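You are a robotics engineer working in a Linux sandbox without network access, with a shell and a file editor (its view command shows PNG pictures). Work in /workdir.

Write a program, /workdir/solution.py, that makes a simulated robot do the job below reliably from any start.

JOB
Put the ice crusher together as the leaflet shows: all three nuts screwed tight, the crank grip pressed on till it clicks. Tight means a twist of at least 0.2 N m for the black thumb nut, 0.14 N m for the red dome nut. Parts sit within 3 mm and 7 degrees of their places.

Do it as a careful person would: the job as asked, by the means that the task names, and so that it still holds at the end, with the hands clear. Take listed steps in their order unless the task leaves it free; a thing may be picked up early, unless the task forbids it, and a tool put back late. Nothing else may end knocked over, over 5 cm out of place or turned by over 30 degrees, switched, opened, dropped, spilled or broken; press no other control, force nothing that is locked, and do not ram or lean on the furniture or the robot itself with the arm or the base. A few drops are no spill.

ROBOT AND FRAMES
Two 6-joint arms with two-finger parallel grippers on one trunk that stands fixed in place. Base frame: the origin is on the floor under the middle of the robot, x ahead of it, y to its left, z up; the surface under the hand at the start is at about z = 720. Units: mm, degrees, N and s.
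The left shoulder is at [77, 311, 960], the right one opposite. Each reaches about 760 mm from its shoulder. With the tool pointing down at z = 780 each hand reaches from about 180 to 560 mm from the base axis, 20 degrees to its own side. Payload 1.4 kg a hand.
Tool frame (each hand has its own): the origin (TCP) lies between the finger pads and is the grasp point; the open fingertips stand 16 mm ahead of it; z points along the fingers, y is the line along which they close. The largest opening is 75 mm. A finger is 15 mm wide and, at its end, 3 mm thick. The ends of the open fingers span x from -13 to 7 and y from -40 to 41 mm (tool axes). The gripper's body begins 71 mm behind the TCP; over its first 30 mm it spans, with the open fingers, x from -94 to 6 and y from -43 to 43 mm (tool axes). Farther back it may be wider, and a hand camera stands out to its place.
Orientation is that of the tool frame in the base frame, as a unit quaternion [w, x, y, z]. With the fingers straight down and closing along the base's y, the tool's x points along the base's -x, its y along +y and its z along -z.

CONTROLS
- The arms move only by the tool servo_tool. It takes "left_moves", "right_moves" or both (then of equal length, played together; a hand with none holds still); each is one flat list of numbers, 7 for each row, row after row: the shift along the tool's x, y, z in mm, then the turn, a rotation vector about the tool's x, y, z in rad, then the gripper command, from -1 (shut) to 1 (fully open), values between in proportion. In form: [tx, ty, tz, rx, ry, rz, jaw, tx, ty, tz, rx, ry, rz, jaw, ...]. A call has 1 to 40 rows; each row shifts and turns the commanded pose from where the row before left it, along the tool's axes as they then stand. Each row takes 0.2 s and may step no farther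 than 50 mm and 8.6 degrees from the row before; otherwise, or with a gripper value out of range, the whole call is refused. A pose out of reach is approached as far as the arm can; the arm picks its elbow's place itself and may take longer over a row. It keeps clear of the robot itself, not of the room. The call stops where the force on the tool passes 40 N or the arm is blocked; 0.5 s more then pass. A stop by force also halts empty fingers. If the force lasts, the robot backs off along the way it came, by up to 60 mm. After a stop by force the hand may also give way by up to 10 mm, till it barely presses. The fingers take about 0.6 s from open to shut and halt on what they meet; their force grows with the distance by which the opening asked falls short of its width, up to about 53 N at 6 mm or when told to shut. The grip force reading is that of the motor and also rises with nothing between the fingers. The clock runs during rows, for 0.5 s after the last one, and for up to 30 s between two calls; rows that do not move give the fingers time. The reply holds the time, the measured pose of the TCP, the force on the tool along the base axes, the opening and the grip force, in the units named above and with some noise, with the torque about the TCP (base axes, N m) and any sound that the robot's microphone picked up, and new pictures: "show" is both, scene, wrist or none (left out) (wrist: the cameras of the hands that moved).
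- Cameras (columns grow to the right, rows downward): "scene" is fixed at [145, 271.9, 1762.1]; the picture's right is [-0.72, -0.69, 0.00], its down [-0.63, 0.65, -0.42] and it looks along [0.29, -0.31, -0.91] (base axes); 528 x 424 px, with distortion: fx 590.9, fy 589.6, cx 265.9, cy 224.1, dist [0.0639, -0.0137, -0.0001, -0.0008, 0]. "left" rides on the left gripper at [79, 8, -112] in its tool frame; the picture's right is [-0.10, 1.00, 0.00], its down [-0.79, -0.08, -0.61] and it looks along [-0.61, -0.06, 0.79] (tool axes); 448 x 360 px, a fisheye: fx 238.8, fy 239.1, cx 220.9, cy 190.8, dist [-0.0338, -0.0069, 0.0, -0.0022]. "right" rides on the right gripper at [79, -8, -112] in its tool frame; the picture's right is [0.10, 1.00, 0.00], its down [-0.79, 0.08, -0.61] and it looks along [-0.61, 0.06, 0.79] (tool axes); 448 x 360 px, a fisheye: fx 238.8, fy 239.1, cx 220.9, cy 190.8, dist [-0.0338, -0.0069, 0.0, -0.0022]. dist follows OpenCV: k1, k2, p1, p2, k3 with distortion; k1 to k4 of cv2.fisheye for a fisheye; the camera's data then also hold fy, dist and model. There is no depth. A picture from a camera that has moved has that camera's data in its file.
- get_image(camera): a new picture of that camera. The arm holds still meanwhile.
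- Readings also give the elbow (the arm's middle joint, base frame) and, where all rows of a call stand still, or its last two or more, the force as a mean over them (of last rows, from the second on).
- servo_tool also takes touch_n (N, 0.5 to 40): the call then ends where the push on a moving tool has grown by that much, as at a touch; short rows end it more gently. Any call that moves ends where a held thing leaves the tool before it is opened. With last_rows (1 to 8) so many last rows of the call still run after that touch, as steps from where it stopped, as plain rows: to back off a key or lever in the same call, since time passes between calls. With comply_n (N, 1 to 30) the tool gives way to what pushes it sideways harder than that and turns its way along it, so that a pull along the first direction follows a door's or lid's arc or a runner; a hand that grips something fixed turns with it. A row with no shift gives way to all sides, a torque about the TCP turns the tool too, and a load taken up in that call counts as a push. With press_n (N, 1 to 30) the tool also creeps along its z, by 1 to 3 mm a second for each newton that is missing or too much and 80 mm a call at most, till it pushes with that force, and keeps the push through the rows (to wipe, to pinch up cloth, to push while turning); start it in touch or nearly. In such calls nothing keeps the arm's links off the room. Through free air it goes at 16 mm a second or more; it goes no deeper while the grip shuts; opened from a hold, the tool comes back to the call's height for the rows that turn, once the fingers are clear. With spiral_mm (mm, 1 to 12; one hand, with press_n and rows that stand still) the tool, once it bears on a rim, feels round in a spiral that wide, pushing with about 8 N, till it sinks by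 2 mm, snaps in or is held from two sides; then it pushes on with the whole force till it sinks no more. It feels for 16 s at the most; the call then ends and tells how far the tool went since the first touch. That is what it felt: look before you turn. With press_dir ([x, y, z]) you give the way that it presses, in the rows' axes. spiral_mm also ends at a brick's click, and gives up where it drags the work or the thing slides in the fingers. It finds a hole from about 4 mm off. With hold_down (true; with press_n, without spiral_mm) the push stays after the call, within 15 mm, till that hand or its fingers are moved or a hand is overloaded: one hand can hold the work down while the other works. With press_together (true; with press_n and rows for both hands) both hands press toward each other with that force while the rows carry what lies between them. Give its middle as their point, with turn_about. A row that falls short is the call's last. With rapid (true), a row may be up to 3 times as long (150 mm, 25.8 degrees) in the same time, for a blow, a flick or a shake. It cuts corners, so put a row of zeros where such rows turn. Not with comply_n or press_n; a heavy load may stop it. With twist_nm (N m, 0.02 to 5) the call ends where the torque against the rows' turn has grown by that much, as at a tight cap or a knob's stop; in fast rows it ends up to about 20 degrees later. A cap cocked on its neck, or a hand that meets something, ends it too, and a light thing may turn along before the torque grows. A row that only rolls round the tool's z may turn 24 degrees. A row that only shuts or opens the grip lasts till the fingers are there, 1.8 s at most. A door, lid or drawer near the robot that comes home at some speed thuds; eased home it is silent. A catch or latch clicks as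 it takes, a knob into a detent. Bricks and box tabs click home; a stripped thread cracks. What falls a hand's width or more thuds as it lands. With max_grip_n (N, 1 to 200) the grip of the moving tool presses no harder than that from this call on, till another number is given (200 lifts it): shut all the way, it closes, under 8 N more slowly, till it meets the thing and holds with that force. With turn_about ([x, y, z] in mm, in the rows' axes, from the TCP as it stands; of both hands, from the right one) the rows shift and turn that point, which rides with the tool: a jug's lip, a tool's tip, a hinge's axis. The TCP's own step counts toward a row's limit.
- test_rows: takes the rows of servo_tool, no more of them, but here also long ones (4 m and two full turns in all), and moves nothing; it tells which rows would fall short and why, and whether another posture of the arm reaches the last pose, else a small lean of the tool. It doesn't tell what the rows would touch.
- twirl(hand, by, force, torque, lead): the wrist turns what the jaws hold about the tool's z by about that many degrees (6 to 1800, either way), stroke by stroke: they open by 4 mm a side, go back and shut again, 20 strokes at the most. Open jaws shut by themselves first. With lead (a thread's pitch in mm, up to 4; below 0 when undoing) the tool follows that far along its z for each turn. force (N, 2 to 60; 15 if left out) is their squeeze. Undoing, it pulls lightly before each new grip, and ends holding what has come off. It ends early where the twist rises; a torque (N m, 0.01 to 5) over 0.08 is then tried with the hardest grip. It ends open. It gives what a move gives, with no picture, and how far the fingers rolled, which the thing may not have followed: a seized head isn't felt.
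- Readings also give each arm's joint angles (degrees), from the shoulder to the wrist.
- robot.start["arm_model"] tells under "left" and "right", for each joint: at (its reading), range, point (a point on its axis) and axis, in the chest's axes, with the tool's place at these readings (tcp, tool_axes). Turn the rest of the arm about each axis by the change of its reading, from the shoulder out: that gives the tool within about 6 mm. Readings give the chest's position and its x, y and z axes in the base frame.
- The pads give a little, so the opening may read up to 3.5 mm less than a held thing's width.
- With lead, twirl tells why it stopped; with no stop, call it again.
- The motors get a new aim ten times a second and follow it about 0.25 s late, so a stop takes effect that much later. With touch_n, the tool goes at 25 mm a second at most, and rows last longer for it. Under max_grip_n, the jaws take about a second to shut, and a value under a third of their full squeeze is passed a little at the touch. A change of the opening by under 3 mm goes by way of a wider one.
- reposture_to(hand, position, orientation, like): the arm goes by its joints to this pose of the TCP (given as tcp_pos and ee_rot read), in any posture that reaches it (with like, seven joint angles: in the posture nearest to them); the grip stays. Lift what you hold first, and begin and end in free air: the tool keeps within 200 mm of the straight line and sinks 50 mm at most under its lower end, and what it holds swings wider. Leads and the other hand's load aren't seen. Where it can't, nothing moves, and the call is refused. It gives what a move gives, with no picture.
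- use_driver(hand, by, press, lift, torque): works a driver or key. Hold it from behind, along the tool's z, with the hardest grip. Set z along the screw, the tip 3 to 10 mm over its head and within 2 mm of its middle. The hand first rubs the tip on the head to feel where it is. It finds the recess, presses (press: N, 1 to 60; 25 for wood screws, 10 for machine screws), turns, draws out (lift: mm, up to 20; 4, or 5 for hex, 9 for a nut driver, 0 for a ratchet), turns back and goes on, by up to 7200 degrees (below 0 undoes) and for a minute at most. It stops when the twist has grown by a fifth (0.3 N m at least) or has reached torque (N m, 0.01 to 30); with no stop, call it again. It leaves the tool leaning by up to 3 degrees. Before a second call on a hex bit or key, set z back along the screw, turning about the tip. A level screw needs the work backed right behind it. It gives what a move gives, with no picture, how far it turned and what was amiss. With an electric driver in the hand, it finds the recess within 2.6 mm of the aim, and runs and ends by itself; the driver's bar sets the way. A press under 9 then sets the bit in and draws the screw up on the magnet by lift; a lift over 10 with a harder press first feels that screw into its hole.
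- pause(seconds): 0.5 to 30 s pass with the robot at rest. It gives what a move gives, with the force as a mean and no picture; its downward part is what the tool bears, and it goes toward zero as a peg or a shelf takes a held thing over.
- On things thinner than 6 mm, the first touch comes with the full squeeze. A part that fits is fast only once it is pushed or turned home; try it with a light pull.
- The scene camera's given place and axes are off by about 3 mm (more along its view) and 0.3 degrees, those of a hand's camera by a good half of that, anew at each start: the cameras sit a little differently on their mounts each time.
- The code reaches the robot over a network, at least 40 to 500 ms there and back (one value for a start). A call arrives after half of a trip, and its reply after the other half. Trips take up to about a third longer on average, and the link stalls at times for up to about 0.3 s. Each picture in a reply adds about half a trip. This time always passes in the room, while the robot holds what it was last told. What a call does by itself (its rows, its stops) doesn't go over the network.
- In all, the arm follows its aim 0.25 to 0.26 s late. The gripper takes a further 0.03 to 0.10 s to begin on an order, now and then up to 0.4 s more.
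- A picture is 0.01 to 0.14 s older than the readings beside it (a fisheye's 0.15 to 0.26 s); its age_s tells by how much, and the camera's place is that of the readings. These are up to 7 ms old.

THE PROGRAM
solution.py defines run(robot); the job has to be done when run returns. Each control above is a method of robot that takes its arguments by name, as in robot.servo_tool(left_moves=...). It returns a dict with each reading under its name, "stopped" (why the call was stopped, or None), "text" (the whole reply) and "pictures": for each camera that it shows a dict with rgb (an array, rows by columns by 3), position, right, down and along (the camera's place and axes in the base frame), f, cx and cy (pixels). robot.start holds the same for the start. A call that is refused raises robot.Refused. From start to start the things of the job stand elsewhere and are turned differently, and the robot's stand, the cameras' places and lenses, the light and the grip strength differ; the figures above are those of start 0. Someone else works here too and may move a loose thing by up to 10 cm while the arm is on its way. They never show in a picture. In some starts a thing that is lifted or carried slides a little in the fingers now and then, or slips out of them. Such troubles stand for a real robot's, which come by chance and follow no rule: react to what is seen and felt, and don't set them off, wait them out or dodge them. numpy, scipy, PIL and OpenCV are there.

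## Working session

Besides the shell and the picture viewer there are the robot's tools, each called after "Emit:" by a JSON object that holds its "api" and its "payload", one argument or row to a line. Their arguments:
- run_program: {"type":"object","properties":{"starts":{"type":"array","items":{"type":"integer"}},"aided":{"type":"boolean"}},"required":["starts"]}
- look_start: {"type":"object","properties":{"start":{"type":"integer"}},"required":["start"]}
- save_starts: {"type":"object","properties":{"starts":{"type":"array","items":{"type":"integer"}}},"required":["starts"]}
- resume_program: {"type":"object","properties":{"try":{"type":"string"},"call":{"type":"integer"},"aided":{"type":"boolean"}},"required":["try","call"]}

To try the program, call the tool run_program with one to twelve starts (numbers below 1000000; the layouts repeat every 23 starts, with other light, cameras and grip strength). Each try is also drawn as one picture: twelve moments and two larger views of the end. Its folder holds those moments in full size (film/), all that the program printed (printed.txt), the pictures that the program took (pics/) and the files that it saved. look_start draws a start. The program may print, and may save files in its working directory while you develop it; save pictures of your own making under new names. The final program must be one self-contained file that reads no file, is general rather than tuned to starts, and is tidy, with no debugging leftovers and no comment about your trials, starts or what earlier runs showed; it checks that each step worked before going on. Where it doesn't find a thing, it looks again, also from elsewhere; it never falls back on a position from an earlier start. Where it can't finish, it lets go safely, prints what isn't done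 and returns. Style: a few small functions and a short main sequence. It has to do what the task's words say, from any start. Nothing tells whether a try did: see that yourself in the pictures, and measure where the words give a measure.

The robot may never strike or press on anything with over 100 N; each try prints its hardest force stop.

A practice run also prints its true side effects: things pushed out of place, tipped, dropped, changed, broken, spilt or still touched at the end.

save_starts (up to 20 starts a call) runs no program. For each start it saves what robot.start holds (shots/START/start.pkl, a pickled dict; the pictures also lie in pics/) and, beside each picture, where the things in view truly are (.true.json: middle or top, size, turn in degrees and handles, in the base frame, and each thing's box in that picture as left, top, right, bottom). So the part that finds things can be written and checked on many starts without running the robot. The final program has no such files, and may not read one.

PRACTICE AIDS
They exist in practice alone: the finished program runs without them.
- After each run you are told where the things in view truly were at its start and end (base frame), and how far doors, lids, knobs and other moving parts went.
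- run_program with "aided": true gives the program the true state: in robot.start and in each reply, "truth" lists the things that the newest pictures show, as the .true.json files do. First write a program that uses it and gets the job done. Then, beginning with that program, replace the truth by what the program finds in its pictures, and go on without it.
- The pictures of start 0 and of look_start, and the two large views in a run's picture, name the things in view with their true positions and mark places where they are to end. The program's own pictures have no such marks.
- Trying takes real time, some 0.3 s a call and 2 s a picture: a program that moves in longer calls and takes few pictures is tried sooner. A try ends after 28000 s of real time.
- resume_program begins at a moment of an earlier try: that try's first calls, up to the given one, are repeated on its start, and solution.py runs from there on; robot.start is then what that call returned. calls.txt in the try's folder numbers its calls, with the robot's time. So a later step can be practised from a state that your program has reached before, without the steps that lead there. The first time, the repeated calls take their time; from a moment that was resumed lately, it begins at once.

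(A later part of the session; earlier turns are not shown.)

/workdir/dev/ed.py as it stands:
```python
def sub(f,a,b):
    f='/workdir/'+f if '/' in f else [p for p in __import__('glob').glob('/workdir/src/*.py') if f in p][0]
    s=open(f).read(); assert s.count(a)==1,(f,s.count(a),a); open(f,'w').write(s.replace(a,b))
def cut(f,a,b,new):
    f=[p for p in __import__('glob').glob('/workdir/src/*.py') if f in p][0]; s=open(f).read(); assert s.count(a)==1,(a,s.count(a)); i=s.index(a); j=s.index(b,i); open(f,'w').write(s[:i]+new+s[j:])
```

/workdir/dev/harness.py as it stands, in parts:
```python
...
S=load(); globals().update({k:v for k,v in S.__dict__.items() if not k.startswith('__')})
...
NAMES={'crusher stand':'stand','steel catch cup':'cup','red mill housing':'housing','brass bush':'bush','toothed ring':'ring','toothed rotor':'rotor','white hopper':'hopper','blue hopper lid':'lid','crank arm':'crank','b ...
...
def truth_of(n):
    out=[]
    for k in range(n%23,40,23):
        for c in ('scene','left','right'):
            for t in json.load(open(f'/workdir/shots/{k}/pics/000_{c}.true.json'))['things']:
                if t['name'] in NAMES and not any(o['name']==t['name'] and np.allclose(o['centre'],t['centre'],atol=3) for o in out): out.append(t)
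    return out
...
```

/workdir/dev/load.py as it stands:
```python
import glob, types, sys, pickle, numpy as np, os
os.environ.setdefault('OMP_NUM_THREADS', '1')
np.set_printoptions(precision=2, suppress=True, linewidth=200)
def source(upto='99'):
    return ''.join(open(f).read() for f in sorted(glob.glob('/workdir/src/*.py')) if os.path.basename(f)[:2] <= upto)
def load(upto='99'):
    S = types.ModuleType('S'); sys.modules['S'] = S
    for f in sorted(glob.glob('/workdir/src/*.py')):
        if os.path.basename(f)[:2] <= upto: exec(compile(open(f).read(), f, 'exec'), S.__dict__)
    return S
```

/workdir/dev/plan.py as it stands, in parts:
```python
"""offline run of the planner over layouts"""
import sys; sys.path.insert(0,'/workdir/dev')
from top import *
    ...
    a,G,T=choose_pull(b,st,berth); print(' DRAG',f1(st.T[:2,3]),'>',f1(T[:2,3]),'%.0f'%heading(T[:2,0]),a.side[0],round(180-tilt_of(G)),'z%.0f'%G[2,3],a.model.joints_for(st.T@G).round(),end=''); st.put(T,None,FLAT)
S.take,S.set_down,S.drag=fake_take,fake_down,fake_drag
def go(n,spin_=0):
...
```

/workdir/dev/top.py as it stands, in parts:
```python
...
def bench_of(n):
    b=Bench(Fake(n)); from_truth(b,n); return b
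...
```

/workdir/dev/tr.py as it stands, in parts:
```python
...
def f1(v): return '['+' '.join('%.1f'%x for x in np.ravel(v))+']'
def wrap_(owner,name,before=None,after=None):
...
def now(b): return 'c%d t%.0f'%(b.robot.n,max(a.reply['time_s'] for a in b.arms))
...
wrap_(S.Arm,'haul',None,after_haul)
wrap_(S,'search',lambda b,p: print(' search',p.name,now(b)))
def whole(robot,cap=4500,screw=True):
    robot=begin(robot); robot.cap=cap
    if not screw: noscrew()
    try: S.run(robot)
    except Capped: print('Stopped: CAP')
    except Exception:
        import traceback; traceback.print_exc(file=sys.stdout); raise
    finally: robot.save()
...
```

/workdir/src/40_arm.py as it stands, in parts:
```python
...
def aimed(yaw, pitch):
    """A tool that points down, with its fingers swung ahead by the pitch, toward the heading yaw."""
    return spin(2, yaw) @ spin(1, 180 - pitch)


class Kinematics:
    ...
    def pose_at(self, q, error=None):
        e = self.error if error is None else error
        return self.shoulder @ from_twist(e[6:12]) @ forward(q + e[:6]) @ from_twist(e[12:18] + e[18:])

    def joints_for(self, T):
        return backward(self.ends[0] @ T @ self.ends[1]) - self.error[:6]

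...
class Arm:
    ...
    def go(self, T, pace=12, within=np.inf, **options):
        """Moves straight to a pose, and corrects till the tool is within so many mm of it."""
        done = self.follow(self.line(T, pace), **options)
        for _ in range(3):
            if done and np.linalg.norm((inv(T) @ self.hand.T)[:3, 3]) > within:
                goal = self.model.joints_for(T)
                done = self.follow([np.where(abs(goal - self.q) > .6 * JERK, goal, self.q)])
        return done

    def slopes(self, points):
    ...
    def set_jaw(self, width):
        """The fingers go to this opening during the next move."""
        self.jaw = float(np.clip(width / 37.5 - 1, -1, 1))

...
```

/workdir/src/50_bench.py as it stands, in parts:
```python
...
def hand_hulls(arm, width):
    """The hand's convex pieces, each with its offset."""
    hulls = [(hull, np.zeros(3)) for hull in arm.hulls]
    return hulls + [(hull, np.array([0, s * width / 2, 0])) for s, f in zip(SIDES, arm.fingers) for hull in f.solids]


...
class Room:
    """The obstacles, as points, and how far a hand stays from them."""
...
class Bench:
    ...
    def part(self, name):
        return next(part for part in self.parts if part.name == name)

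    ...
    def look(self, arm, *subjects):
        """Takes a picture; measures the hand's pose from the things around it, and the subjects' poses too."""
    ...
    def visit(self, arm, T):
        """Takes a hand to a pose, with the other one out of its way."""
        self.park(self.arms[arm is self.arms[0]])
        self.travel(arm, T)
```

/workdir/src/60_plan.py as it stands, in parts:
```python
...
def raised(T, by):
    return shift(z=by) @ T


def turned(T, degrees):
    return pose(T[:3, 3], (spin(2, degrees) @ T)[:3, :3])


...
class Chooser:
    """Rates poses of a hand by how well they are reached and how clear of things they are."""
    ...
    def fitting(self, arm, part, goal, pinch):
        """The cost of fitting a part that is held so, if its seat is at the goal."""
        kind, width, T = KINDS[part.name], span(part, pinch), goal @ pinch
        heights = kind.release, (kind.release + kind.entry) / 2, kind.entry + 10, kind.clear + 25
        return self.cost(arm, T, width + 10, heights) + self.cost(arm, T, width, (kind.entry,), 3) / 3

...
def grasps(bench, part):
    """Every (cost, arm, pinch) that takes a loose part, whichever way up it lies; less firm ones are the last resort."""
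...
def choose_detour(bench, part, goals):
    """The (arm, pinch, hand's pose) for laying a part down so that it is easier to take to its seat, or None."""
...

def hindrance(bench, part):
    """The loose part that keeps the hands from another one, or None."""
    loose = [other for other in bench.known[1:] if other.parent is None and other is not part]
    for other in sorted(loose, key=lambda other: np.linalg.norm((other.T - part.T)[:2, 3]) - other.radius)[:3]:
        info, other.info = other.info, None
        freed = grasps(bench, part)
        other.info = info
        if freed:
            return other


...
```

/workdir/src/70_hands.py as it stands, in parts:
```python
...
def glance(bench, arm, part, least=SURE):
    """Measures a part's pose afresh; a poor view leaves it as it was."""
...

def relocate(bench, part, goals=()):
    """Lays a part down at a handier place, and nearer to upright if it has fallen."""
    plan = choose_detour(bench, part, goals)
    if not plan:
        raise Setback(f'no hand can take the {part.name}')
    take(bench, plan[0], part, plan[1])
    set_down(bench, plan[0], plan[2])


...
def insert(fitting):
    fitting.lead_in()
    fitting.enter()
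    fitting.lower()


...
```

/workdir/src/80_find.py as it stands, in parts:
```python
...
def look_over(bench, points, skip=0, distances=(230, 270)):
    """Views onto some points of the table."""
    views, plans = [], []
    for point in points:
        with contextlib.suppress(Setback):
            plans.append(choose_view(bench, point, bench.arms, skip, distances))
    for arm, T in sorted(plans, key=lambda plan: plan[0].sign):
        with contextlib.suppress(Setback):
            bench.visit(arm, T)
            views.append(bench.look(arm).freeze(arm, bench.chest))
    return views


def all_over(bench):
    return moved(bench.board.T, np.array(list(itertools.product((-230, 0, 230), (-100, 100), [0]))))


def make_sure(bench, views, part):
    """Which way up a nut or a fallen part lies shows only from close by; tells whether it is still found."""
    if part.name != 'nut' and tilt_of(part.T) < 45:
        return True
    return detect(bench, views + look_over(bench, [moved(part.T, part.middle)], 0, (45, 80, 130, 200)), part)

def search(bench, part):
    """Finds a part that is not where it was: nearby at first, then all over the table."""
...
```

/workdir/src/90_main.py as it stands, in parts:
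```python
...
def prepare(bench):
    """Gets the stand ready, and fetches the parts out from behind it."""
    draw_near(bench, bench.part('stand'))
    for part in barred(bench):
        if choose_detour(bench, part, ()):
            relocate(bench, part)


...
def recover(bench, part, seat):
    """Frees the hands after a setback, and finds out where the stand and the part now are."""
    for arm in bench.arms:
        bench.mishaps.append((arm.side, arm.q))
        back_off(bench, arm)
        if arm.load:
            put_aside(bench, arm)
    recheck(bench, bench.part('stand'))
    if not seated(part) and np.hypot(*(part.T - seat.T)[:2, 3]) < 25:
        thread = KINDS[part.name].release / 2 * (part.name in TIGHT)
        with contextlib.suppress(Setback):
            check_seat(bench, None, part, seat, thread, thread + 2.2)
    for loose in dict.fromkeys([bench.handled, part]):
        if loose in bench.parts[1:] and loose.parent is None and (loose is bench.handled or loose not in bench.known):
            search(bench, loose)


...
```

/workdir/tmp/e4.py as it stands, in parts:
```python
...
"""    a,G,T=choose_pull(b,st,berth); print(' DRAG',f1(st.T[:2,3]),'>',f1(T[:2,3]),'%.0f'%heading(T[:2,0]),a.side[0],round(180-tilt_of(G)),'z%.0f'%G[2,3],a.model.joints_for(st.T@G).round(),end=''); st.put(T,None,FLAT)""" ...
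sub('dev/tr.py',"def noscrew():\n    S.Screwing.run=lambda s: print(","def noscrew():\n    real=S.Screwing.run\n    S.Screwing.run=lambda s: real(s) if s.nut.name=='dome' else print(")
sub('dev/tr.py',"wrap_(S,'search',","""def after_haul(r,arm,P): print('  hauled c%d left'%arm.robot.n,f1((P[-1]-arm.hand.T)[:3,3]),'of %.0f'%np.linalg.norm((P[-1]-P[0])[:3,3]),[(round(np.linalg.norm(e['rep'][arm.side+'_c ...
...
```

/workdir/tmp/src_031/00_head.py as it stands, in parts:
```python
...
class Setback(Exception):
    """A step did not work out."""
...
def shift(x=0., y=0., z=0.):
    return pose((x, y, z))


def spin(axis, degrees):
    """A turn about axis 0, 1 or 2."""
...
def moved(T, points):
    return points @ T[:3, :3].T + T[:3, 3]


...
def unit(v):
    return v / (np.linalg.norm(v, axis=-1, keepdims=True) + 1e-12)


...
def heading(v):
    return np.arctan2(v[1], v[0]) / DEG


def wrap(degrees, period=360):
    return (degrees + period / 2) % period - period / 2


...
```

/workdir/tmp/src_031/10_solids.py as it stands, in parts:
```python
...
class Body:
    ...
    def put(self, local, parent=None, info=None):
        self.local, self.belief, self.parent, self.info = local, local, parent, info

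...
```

```bash
cd /workdir; pkill -f t_surv; python3 - <<'E'
import sys; sys.path.insert(0,'/workdir/dev')
from ed import *
sub('90_'," and (loose is bench.handled or loose not in bench.known):",":")
E
cat dev/top.py | head -30; (python3 dev/plan.py 0 1 2 3 4 5 6 7 8 9 10 11 > tmp/p1.txt 2>&1 & python3 dev/plan.py 12 13 14 15 16 17 18 19 20 21 22 > tmp/p2.txt 2>&1; wait); cat tmp/p1.txt tmp/p2.txt | sed -E 's/ J3 [0-9]+//g' | cut -c1-420
```

```text
import sys; sys.path.insert(0,'/workdir/dev')
from harness import *
class Fake:
    class Refused(Exception): pass
    def __init__(s,n): s.start=pickle.load(open(f'/workdir/shots/{n}/start.pkl','rb')); s.n=0
def bench_of(n):
    b=Bench(Fake(n)); from_truth(b,n); return b
def top(b,text='',s=.62):
    im=np.full((500,500,3),235,np.uint8); P=lambda p: np.int32(np.c_[250-(p[:,1]-b.board.T[1,3]*.8)*s,500-(p[:,0]-20)*s])
    cv2.fillPoly(im,[cv2.convexHull(P(moved(b.board.T,b.board.skin)))],(190,180,170))
    for p in b.furniture+b.parts:
        for so in p.solids:
            cv2.fillPoly(im,[cv2.convexHull(P(moved(p.T,so.skin(4))))],LOOKS[so.look][0][::-1])
    for p in b.parts: cv2.putText(im,p.name,tuple(P(p.T[None,:3,3])[0]+[8,-8]),0,.4,(0,0,0),1)
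    for y in (-300,300):
        for r in (520,600,680): cv2.circle(im,tuple(P(np.array([[60,y]]))[0]),int(r*s),(0,150,0),1)
    cv2.putText(im,str(text),(4,16),0,.6,(0,0,200),2); return im
if __name__=='__main__':
    viz.sheet([top(bench_of(int(n)),n) for n in sys.argv[1:]],3)
== 0 cup:l30/85 housing:l30/71 bush:l42/87 ring:r42/92 rotor:l52/94 hopper:r42/88 nut:l30/92 (l15 120) nut:r30/88 (r15 130) lid:l30/68 crank:r42/79 dome:l42/86 (l42 115) grip:l30/73 cpu 39
== 1 cup:r30/90 housing:l42/82 bush:r42/90 ring:r52/114 rotor:l42/67 hopper:r30/79 nut:l52/115 (l15 105) nut:r30/95 (r15 165) lid:l42/79 crank:r30/67 dome:r30/69 (r42 115) grip:l42/86 cpu 35
== 2 cup:l30/85 housing:l30/71 bush:r42/81 ring:r52/105 rotor:l42/78 hopper:r42/88 nut:r52/70 (l15 120) nut:r30/88 (r15 130) lid:l30/68 crank:l30/63 dome:l30/64 (l42 115) grip:r42/89 cpu 38
== 3 dome:r28 DOWN [274 -294 729] tilt 0 cup:r15/101 housing:r42/105 bush:r30/100 ring:r42/126 rotor:r30/91 hopper:r30/107 nut:r30/93 (r15 90) nut:r30/121 (r15 200) lid:r15/82 crank:r15/80 dome:r15/78 (r15 125) grip:r15/85 cpu 41
== 4 rotor:l15 DOWN [295 14 729] tilt 0 crank:l42 DOWN [303 64 729] tilt 0 DRAG [501 22] > [477 40] 86 l 30 z86 [-22.  44.  84.  23.  -8.  14.] DRAG [477 40] > [449 65] 102 l 30 z86 [-22.  33. 103.  14.  -6.  10.] DRAG [449 65] > [432 64] -90 r 30 z86 [35. 40. 91. 19.  4. -6.] cup:l15/88 housing:l15/71 bush:l30/89 ring:l0 DOWN [295 222 729] tilt 0 ring:r42/94 rotor:l30/75 hopper:r30/71 nut:l117 DOWN [273 -19 741] til
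== 5 cup:l30/85 housing:l30/71 bush:l42/87 ring:r42/92 rotor:r42/72 hopper:r42/88 nut:l30/92 (l15 120) nut:r152 DOWN [367 33 741] tilt 90 nut:l38 DOWN [367 40 729] tilt 0 nut:r30/88 (r15 130) lid:l30/68 crank:l30/63 dome:l52/101 (l42 115) grip:l30/73 cpu 39
== 6 cup:r15/101 housing:r30/95 bush:r42 DOWN [311 -257 729] tilt 0 bush:r15/78 ring:r42/126 rotor:r30/91 hopper:r30/107 nut:r42/101 (r15 90) nut:r15 DOWN [311 -257 729] tilt 0 nut:r15/103 (r15 200) lid:r15/82 crank:r15/80 dome:r28 DOWN [311 -257 729] tilt 0 dome:r15/78 (r15 125) grip:r15/85 cpu 60
== 7 cup:r30/121 housing:r42/100 bush:r15/80 ring:r42/127 rotor:r30/92 hopper:r15/90 nut:r15/72 (r15 100) nut:r15/108 (r15 195) lid:r15/84 crank:r15/82 dome:r30/101 (r15 130) grip:r28 DOWN [327 -201 729] tilt 0 grip:r15/89 cpu 35
== 8 cup:r30/119 housing:l52/77 bush:r42/114 ring:l42/79 rotor:r30/89 hopper:r15/85 nut:r15/110 (r15 200) nut:r28 DOWN [288 -58 729] tilt 0 nut:r30/88 (r15 135) lid:r28 DOWN [254 -61 729] tilt 0 lid:r15/80 crank:l52/55 dome:r30/98 (r30 140) grip:r30/77 cpu 57
== 9 cup:l30/73 housing:l42/79 bush:r42/90 ring:r42/101 rotor:r42/82 hopper:r30/79 nut:r30/61 (l15 105) nut:r15/70 (r15 165) lid:l42/79 crank:r30/67 dome:l42/76 (r42 115) grip:r30/77 cpu 33
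== 10 cup:r30/79 housing:l30/71 bush:l30/64 ring:r52/105 rotor:r42/72 hopper:r42/88 nut:l30/92 (l15 120) nut:r30/88 (r15 130) lid:l30/68 crank:r42/79 dome:l42/86 (l42 115) grip:l42/70 cpu 30
== 11 rotor:r42 DOWN [401 40 729] tilt 0 DRAG [582 14] > [553 12] -110 r 42 z60 [ 21.  52.  80.   8.  16. -18.] DRAG [553 12] > [519 3] -127 r 30 z86 [ 26.  46.  81.  24.   7. -13.] DRAG [519 3] > [495 13] 72 l 30 z86 [-24.  53.  67.  30.  -6.  11.] cup:l30/83 housing:l30/65 bush:l52/98 ring:l42/94 rotor:l42/74 hopper:r42/85 nut:r30/90 (r15 140) !! no hand can take the nut (l15 80) lid:l42/86 crank:r42/79 dome:r42/77
== 12 cup:r30/90 housing:l42/82 bush:l42/76 ring:r42/101 rotor:l52/85 hopper:r30/79 nut:r42/73 (l15 105) nut:r15/70 (r15 165) lid:r30/73 crank:l42/75 dome:l52/92 (r42 115) grip:l42/86 cpu 39
== 13 cup:r42/93 housing:l42/65 bush:r52/93 ring:r42/87 rotor:r52/85 hopper:r42/84 nut:l30/66 (l30 90) nut:r30/79 (r30 95) lid:r42/79 crank:r42/69 dome:r42/76 (r52 110) grip:l42/71 cpu 35
== 14 nut:l132 DOWN [297 20 742] tilt 90 cup:l30/85 housing:l30/71 bush:l42/87 ring:r42/92 rotor:l42/78 hopper:r42/88 nut:l30/92 (l15 120) nut:r62 DOWN [345 14 729] tilt 0 nut:r30/88 (r15 130) lid:l30/68 crank:l30/63 dome:l42/86 (l42 115) grip:r52/81 cpu 46
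== 15 crank:l30 DOWN [409 -14 729] tilt 0 DRAG [637 32] > [589 48] 148 l 30 z86 [-23.  54.  66.  30.  -1.   2.] DRAG [589 48] > [557 46] -51 r 52 z59 [27. 69. 55.  5.  1. -1.] DRAG [557 46] > [531 37] -72 r 42 z60 [ 26.  61.  64.  14.   8. -10.] DRAG [531 37] > [505 19] -91 r 30 z86 [28. 54. 66. 30.  3. -5.] cup:l30/80 housing:l42/85 bush:l42/81 ring:l42/92 rotor:l42/72 hopper:r42/81 nut:l30/85 (l15 110) nut:r52/112 
== 16 cup:l30/85 housing:l30/71 bush:l42/87 ring:r42/92 rotor:l42/78 hopper:r42/88 nut:l30/92 (l15 120) nut:r52/118 (r15 130) lid:l30/68 crank:r52 DOWN [331 42 729] tilt 0 crank:r42/79 dome:r42/81 (l42 115) grip:l42/70 cpu 39
== 17 dome:r28 DOWN [308 -291 729] tilt 0 cup:r15/106 housing:r42/123 bush:r15/84 ring:r42/130 rotor:r30/95 hopper:r15/94 nut:r15/106 (r15 195) nut:r15/82 (r15 95) lid:r15/88 crank:r15/86 dome:r15/84 (r15 140) grip:r15/68 cpu 36
== 18 cup:l42/102 housing:l30/71 bush:r42/81 ring:r52/105 rotor:r42/72 hopper:r42/83 nut:l30/92 (l15 120) nut:r30/88 (r15 130) lid:l30/68 crank:l30/63 dome:r52/96 (l42 115) grip:l30/73 cpu 30
== 19 rotor:l30 DOWN [401 -64 729] tilt 0 nut:r30 DOWN [401 66 729] tilt 0 crank:l30 DOWN [416 169 729] tilt 0 DRAG [644 1] > [589 -2] -175 r 42 z85 [29. 51. 78. 10.  5. -5.] DRAG [589 -2] > [558 -4] -176 r 30 z86 [33. 48. 77. 25.  1. -2.] DRAG [558 -4] > [532 14] 24 l 52 z59 [-22.  68.  56.  10. -26.  22.] DRAG [532 14] > [514 35] 45 l 42 z60 [-23.  57.  72.  10.  -8.   9.] DRAG [514 35] > [501 64] 63 l 30 z86 [-22.
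== 20 cup:r15/102 housing:r42/100 bush:r30/101 ring:r42/127 rotor:r42/108 hopper:r15/87 nut:r30/94 (r15 100) nut:r15/108 (r15 195) lid:r15/84 crank:r15/82 dome:r15/80 (r15 130) grip:r30/85 cpu 25
== 21 cup:l30/85 housing:l30/71 bush:l42/87 ring:r52/105 rotor:r42/72 hopper:r42/88 nut:l15/66 (l15 120) nut:r30/88 (r15 130) lid:l30/68 crank:r42/79 dome:r42/81 (l42 115) grip:l52/107 cpu 35
== 22 cup:r30/79 housing:l30/71 bush:r42/81 ring:r42/92 rotor:r52/89 hopper:r42/88 nut:l42/109 (l15 120) nut:r42/105 (r15 130) lid:l30/68 crank:r30 DOWN [337 -14 729] tilt 0 crank:r42/79 dome:l42/86 (l42 115) grip:l30/73 cpu 41
```

```bash
cd /workdir; grep -c '!!' tmp/p1.txt tmp/p2.txt; cat > tmp/far.py <<'E'
import sys; sys.path.insert(0,'/workdir/dev')
from top import *
b=bench_of(11); arm=b.arms[0]
print([ (j['range']) for j in b.robot.start['arm_model']['left']['joints']] if 'joints' in b.robot.start['arm_model']['left'] else b.robot.start['arm_model']['left'])
for p in b.parts: print(p.name,p.T[:3,3].round(),end='; ')
print(b.board.T[:3,3])
nut=max((p for p in b.parts if p.name=='nut'),key=lambda p:p.T[0,3]); room=Room(b,nut); yaw0=heading(nut.T[:3,3]-arm.model.shoulder[:3,3])
for roll in (0,-15,15,-30,30,-45,45,-90,90):
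  best=[]
  for pitch,dy in itertools.product(range(48,72,2),range(-30,31,10)):
    R=aimed(yaw0+dy,pitch)@spin(2,roll)
    T=shift(*nut.T[:3,3]+[0,0,9.5+6*(abs(roll)>60)])@R@shift(-2,0,-11)
    q=arm.model.joints_for(T); err=np.linalg.norm((arm.model.pose_at(q)-T)[:3,3])
    g=room.gap(hand_hulls(arm,34*(abs(roll)<60)),T,12)
    best.append((min(g-2.5,(q[2]-20)/3 if err<.5 else -2-err),pitch,dy,round(g,1),q.round(),round(err,1),'tilt %.0f'%(np.arcsin(T[2,1])/DEG)))
  print(roll,max(best,key=lambda x:x[0]))
E
python3 tmp/far.py
```

```text
tmp/p1.txt:1
tmp/p2.txt:0
{'at': [-29.52, 5.73, 0.0, 92.11, 82.24, 90.18, -28.98], 'range': [[-148.0, 173.0], [-88.0, 118.0], [0.0, 0.0], [2.0, 175.0], [-88.0, 88.0], [2.0, 178.0], [-118.0, 118.0]], 'point': [[60.0, 300.0, -40.9], [77.4, 309.8, 0.0], [77.4, 309.8, 0.0], [100.4, 322.8, 262.7], [318.7, 446.4, 288.7], [352.9, 465.9, 214.7], [318.5, 446.5, 179.4]], 'axis': [[0.0, 0.0, -1.0], [-0.4927, 0.8702, 0.0], [0.0, 0.0, 0.0], [-0.4927, 0.8702, 0.0], [-0.4927, 0.8702, 0.0], [0.8702, 0.4927, -0.0013], [0.0027, -0.0021, 1.0]], 'slides': [False, False, False, False, False, False, False], 'tcp': [274.1, 446.4, 48.5], 'tool_axes': [[-1.0, -0.0094, 0.0027], [-0.0094, 1.0, 0.0021], [-0.0027, 0.0021, -1.0]]}
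stand [582.  14. 729.]; cup [497. 174. 729.]; housing [567. 259. 729.]; bush [722.  97. 720.]; ring [384. 258. 729.]; rotor [489.  25. 729.]; hopper [ 567. -231.  729.]; nut [352. -27. 720.]; nut [730.  51. 720.]; lid [ 434. -152.  729.]; crank [416.  89. 729.]; dome [ 412. -246.  729.]; grip [336. -96. 720.]; [522.  14. 720.]
0 (np.float64(-6.9719081904241875), 56, -10, np.float64(-4.5), array([-18.,  96.,  14.,  15., -10.,   7.]), np.float64(1.1), 'tilt 0')
-15 (np.float64(-8.831815741100819), 56, 0, np.float64(-6.3), array([-19.,  91.,  24.,   9.,  -1., -14.]), np.float64(0.0), 'tilt -12')
15 (np.float64(-5.005314015942417), 56, -10, np.float64(-2.5), array([-19.,  91.,  24.,  10.,  -9.,  21.]), np.float64(0.0), 'tilt 12')
-30 (np.float64(-9.331346067205054), 52, 0, np.float64(-5.0), array([-18.,  95.,  14.,  19.,  -2., -29.]), np.float64(7.3), 'tilt -23')
30 (np.float64(-2.7570546691737263), 54, -10, np.float64(-0.3), array([-21.,  92.,  20.,  14.,  -8.,  36.]), np.float64(0.0), 'tilt 24')
-45 (np.float64(-5.090992698689206), 52, 10, np.float64(-2.6), array([-19.,  93.,  19.,  16.,   7., -51.]), np.float64(0.0), 'tilt -34')
45 (np.float64(-5.090992698689206), 52, -20, np.float64(-2.6), array([-19.,  95.,  14.,  21., -16.,  58.]), np.float64(0.5), 'tilt 34')
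-90 (np.float64(3.8716492324011824), 50, 0, np.float64(6.4), array([-16.,  87.,  34.,   9.,  -3., -87.]), np.float64(0.0), 'tilt -50')
90 (np.float64(-2.0797382960695874), 52, 10, np.float64(1.0), array([-27.,  98.,  14.,  18.,  13.,  79.]), np.float64(0.2), 'tilt 52')
```

Emit:
{"api": "look_start", "payload": {
  "start": 11
}}

```text
time_s: 0.0
left_tcp_pos: [274.2, 446.1, 1008.6]
left_ee_rot: [-0.002, -0.004, 1.0, 0.001]
left_contact_force: [-0.3, -0.6, -0.3]
left_moment: [0.01, 0.0, 0.04]
left_width: 75.1
left_grip_force: 0.0
left_joint angles: [-29.5, 5.7, 0.0, 92.1, 82.2, 90.2, -29.0]
left_elbow: [100.3, 324.0, 1222.6]
right_tcp_pos: [377.2, -232.4, 954.8]
right_ee_rot: [0.0, -0.002, 1.0, 0.004]
right_contact_force: [0.0, 0.1, 0.4]
right_moment: [0.0, 0.01, 0.02]
right_width: 75.0
right_grip_force: 0.0
right_joint angles: [10.4, 21.1, 0.0, 85.2, 73.6, 89.5, 10.2]
right_elbow: [172.7, -278.7, 1206.4]
chest position: [0.0, 0.0, 960.0]
chest axes: [[1.0, -0.0004, 0.0], [0.0004, 1.0, 0.0], [0.0, 0.0, 1.0]]
pictures: runs/032_start11/pics/000_scene.png, runs/032_start11/pics/000_right.png, runs/032_start11/pics/000_left.png
```

View /workdir/runs/032_start11/pics/000_scene.png

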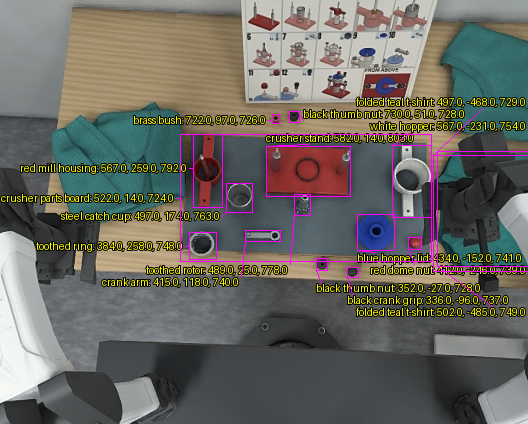

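```bash
cd /workdir; python3 - <<'E'
import sys; sys.path.insert(0,'/workdir/dev')
from harness import *
for k in (11,34):
    print([ (t['centre'],t['tilt']) for t in json.load(open(f'/workdir/shots/{k}/pics/000_scene.true.json'))['things'] if NAMES.get(t['name']) in('nut','bush','stand','board') or t['name']=='leaflet'])
# farthest parts over all layouts
for n in range(23):
    r=sorted(((round(float(np.hypot(t['centre'][0]-60,abs(t['centre'][1])-300))),NAMES[t['name']]) for t in truth_of(n) if NAMES[t['name']]!='board'),reverse=True)[:2]; print(n,r,end='; ')
E
```

```text
[([582.0, 14.0, 803.0], 0), ([722.0, 97.0, 726.0], 0), ([352.0, -27.0, 728.0], 0), ([730.0, 51.0, 728.0], 0), ([522.0, 14.0, 724.0], 0)]
[([582.0, 14.0, 803.0], 0), ([722.0, 97.0, 726.0], 0), ([352.0, -27.0, 728.0], 0), ([730.0, 51.0, 728.0], 0), ([522.0, 14.0, 724.0], 0)]
0 [(609, 'rotor'), (572, 'bush')]; 1 [(611, 'nut'), (565, 'nut')]; 2 [(590, 'grip'), (510, 'stand')]; 3 [(592, 'housing'), (533, 'nut')]; 4 [(527, 'bush'), (521, 'stand')]; 5 [(574, 'cup'), (563, 'nut')]; 6 [(595, 'ring'), (572, 'housing')]; 7 [(591, 'housing'), (543, 'rotor')]; 8 [(598, 'housing'), (527, 'grip')]; 9 [(565, 'nut'), (498, 'stand')]; 10 [(588, 'nut'), (569, 'nut')]; 11 [(715, 'nut'), (692, 'bush')]; 12 [(614, 'rotor'), (590, 'nut')]; 13 [(647, 'rotor'), (560, 'nut')]; 14 [(602, 'nut'), (567, 'rotor')]; 15 [(647, 'nut'), (636, 'stand')]; 16 [(593, 'rotor'), (591, 'crank')]; 17 [(598, 'housing'), (566, 'ring')]; 18 [(605, 'cup'), (532, 'nut')]; 19 [(656, 'stand'), (617, 'cup')]; 20 [(602, 'rotor'), (591, 'housing')]; 21 [(609, 'grip'), (558, 'nut')]; 22 [(616, 'nut'), (607, 'nut')]; 
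```

```bash
cd /workdir; cat > tmp/e8.py <<'E'
import sys; sys.path.insert(0,'/workdir/dev')
from ed import *
sub('60_',"def hindrance(bench, part):",'''def choose_rake(bench, part):
    """The (arm, hand's pose from the part's far top edge, stroke) that draw a part in from beyond reach, or None."""
    chooser, options, top = Chooser(bench, part), [], summit(part)
    for arm, roll, pitch, turn in itertools.product(bench.arms, (-90, 90), (46, 50, 54, 58), (-12, 0, 12)):
        out = (part.T - arm.model.shoulder)[:3, 3] * [1, 1, 0]
        T = aimed(heading(out) + turn, pitch) @ spin(2, roll) @ shift(z=-15)
        T, stroke = shift(*(part.radius + 4) * unit(out) - 3.5 * UP) @ T, -48 * unit(out)
        cost = sum(chooser.cost(arm, shift(*top + k * stroke) @ T, 0, (0, 30)) for k in (0, .5, 1)) + abs(turn) / 6
        if np.linalg.norm(out) > 670 and cost < np.inf:
            options.append((cost, (arm, T, stroke)))
    return min(options, key=lambda option: option[0])[1] if options else None


def summit(part):
    return np.r_[moved(part.T, part.middle)[:2], moved(part.T, part.skin)[:, 2].max()]


def hindrance(bench, part):''')
sub('70_',"""def relocate(bench, part, goals=()):
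    \"\"\"Lays a part down at a handier place, and nearer to upright if it has fallen.\"\"\"
    plan = choose_detour(bench, part, goals)
    if not plan:
        raise Setback(f'no hand can take the {part.name}')
""",'''def rake(bench, part):
    """Draws a part nearer under the shut fingers of a hand that lies on its side."""
    plan, bench.handled = choose_rake(bench, part), part
    if not plan:
        raise Setback(f'no hand can take the {part.name}')
    arm, T, stroke = plan
    arm.set_jaw(0)
    bench.visit(arm, shift(*summit(part) + 22 * UP) @ T)
    glance(bench, arm, part)
    arm.go(shift(*summit(part) + 10 * UP) @ T, 6, within=2)
    arm.go(shift(*summit(part)) @ T, 3, free=False)
    arm.go(shift(*summit(part) + stroke) @ T, 3, free=False)
    arm.go(raised(arm.hand.T, 35))
    part.put(shift(*stroke) @ part.T)
    search(bench, part)


def relocate(bench, part, goals=()):
    """Brings a part to a handier place, and nearer to upright if it has fallen."""
    plan = choose_detour(bench, part, goals)
    if not plan:
        return rake(bench, part)
''')
sub('90_',"""        if choose_detour(bench, part, ()):
            relocate(bench, part)
""","""        for _ in range(3):
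            if not grasps(bench, part) and choose_rake(bench, part):
                rake(bench, part)
        if choose_detour(bench, part, ()):
            relocate(bench, part)
""")
sub('dev/plan.py',"S.take,S.set_down,S.drag=fake_take,fake_down,fake_drag","""def fake_rake(b,p):
    plan=choose_rake(b,p)
    if not plan: raise Setback('no hand can take '+p.name)
    a,T,s=plan; print(' RAKE',p.name,a.side[0],a.model.joints_for(shift(*summit(p))@T).round(),end=''); b.lay(p,shift(*s*.8)@p.T)
S.take,S.set_down,S.drag,S.rake=fake_take,fake_down,fake_drag,fake_rake""")
sub('dev/tr.py',"wrap_(S,'search'","wrap_(S,'rake',lambda b,p: print(' rake',p.name,now(b),f1(p.T[:3,3])))\nwrap_(S,'search'")
E
python3 tmp/e8.py; python3 dev/plan.py 11; sed -n 1,60p src/10_solids.py | grep -n "radius" ; grep -n "radius" src/10_solids.py
```

```text
== 11 rotor:r42 J3 96 DOWN [401 40 729] tilt 0 DRAG [582 14] > [553 12] -110 r 42 z60 [ 21.  52.  80.   8.  16. -18.] DRAG [553 12] > [519 3] -127 r 30 z86 [ 26.  46.  81.  24.   7. -13.] DRAG [519 3] > [495 13] 72 l 30 z86 [-24.  53.  67.  30.  -6.  11.] RAKE nut l [-16.  93.  30.  -1.  -4. -88.] nut:l52 J3 48 DOWN [401 -90 729] tilt 0 cup:l30 J3 107/83 housing:l30 J3 66/65 bush:l52 J3 35/98 ring:l42 J3 154/94 rotor:l42 J3 128/74 hopper:r42 J3 84/85 nut:r30 J3 111/90 (r15 140) nut:l30 J3 109/79 (l15 80) lid:l42 J3 79/86 crank:r42 J3 99/79 dome:r42 J3 147/77 (l42 110) grip:l42 J3 114/84 cpu 40
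14:    """A solid of revolution; its outline (radius, height) runs outward, upward and back."""
14:    """A solid of revolution; its outline (radius, height) runs outward, upward and back."""
131:        self.radius = np.linalg.norm(self.skin - self.middle, axis=1).max() + 4
151:        near = np.flatnonzero(centre @ centre - np.maximum(rays @ centre, 0) ** 2 < body.radius ** 2)
```

```bash
cd /workdir; cat > solution.py <<'E'
import sys; sys.path.insert(0,'/workdir/dev')
from tr import *
def run(robot): whole(robot,3700,True)
E
python3 -c "
import solution,sys
print('ok')"; python3 - <<'E'
import sys; sys.path.insert(0,'/workdir/dev')
from load import *
open('/workdir/tmp/all.py','w').write(source())
E
python3 -m pyflakes tmp/all.py 2>&1 | head; cp -r src tmp/src_033; sed -n '/^def engage/,/^# ---/p' src/70_hands.py
```

```text
ok
python3.13: No module named pyflakes
def engage(fitting):
    """Sets the crank on the rotor's hexagon, with its near side hanging a little to catch, and turns it along the stand."""
    arm, seat, crank, chooser = fitting.arm, fitting.seat, fitting.part, Chooser(fitting.bench, fitting.part)
    straight, goal, cant = seat.local, seat.T, from_twist(np.r_[0, 0, 0, -CANT * crank.local[1, :3]])
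    for trial, aside in ((0, 0), (0, 1.5), (6, -1.5), (-6, 0), (0, -1.5), (11, 0), (-11, 1.5)):
        turn = chooser.meshing(arm, crank, goal, arm.pinch, trial)[1]
        fitting.swing(straight @ spin(2, turn) @ cant)
        fitting.lead_in()
        fitting.hover()
        if fitting.scan(6.5, aside, 2.1, 3):
            for local in straight @ spin(2, turn), straight:
                fitting.swing(local)
                fitting.lower()
            return arm.rub(*[arm.pushing(PUSH + 1)] * 2, (1, 1.2, 0))
    raise Setback('the crank does not go on')


def press(fitting):
    """Pushes the grip down till it has clicked, and leaves the crank along the stand."""
    arm, crank = fitting.arm, fitting.seat.parent
    fitting.enter(2.5)
    fitting.lower()
    for force in range(6, 22, 3):
        if not arm.clicked and fitting.rise() > -5:
            arm.bear(force)
    arm.bear(0)
    if not arm.clicked:
        raise Setback('the grip does not click')
    for _ in range(4):
        fitting.look()
        askew = wrap(heading(crank.T[:2, 0]) - heading(fitting.bench.part('stand').T[:2, 0]), 180)
        if abs(askew) < 2.5:
            break
        way = inv(fitting.seat.T) @ arm.hand.T
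        crank.put(turned(crank.belief, -askew), crank.parent, SWIVELS)
        arm.go(fitting.seat.T @ way, 3, within=1.5, free=False)


# ---------------------------------------------------------------- screwing
```

```bash
cd /workdir; python3 - <<'E'
import sys; sys.path.insert(0,'/workdir/dev')
from ed import *
cut('70_',"    for _ in range(4):\n        fitting.look()","# ---------------------------------------------------------------- screwing","""    with contextlib.suppress(Setback):
        straighten(fitting)


def straighten(fitting):
    \"\"\"Turns the crank, by its grip, till it lies along the stand.\"\"\"
    arm, crank = fitting.arm, fitting.seat.parent
    for _ in range(4):
        fitting.look()
        askew = wrap(heading(crank.T[:2, 0]) - heading(fitting.bench.part('stand').T[:2, 0]), 180)
        if abs(askew) < 2.5:
            break
        held = inv(fitting.seat.T) @ arm.hand.T
        crank.put(turned(crank.belief, -askew), crank.parent, SWIVELS)
        arm.go(fitting.seat.T @ held, 3, within=1.5, free=False)


""")
sub('70_','''    """Pushes the grip down till it has clicked, and leaves the crank along the stand."""
    arm, crank = fitting.arm, fitting.seat.parent
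''','''    """Pushes the grip down till it has clicked."""
    arm = fitting.arm
''')
E
cat > dev/lint.py <<'E'
import sys,dis,builtins,types,ast,re; sys.path.insert(0,'/workdir/dev')
from load import *
src=source(); S=load(); used=set()
def walk(c):
    for i in dis.get_instructions(c):
        if i.opname in('LOAD_GLOBAL','LOAD_NAME'):
            used.add(i.argval)
            if i.opname=='LOAD_GLOBAL' and not hasattr(S,i.argval) and not hasattr(builtins,i.argval): print('undefined',i.argval,c.co_name)
        if i.opname=='LOAD_ATTR': used.add(i.argval)
    for k in c.co_consts:
        if isinstance(k,types.CodeType): walk(k)
walk(compile(src,'all','exec'))
print('unused',[n for n in S.__dict__ if n not in used and not n.startswith('__')],[f.name for f in ast.walk(ast.parse(src)) if isinstance(f,ast.FunctionDef) and f.name not in used and not f.name.startswith('__')])
print('long',[i+1 for i,l in enumerate(src.split('\n')) if len(l)>130],'lines',src.count('\n'))
E
python3 dev/lint.py; rm -r tmp/src_033; cp -r src tmp/src_033
```

```text
unused [] ['rated', 'free']
long [] lines 2086
```

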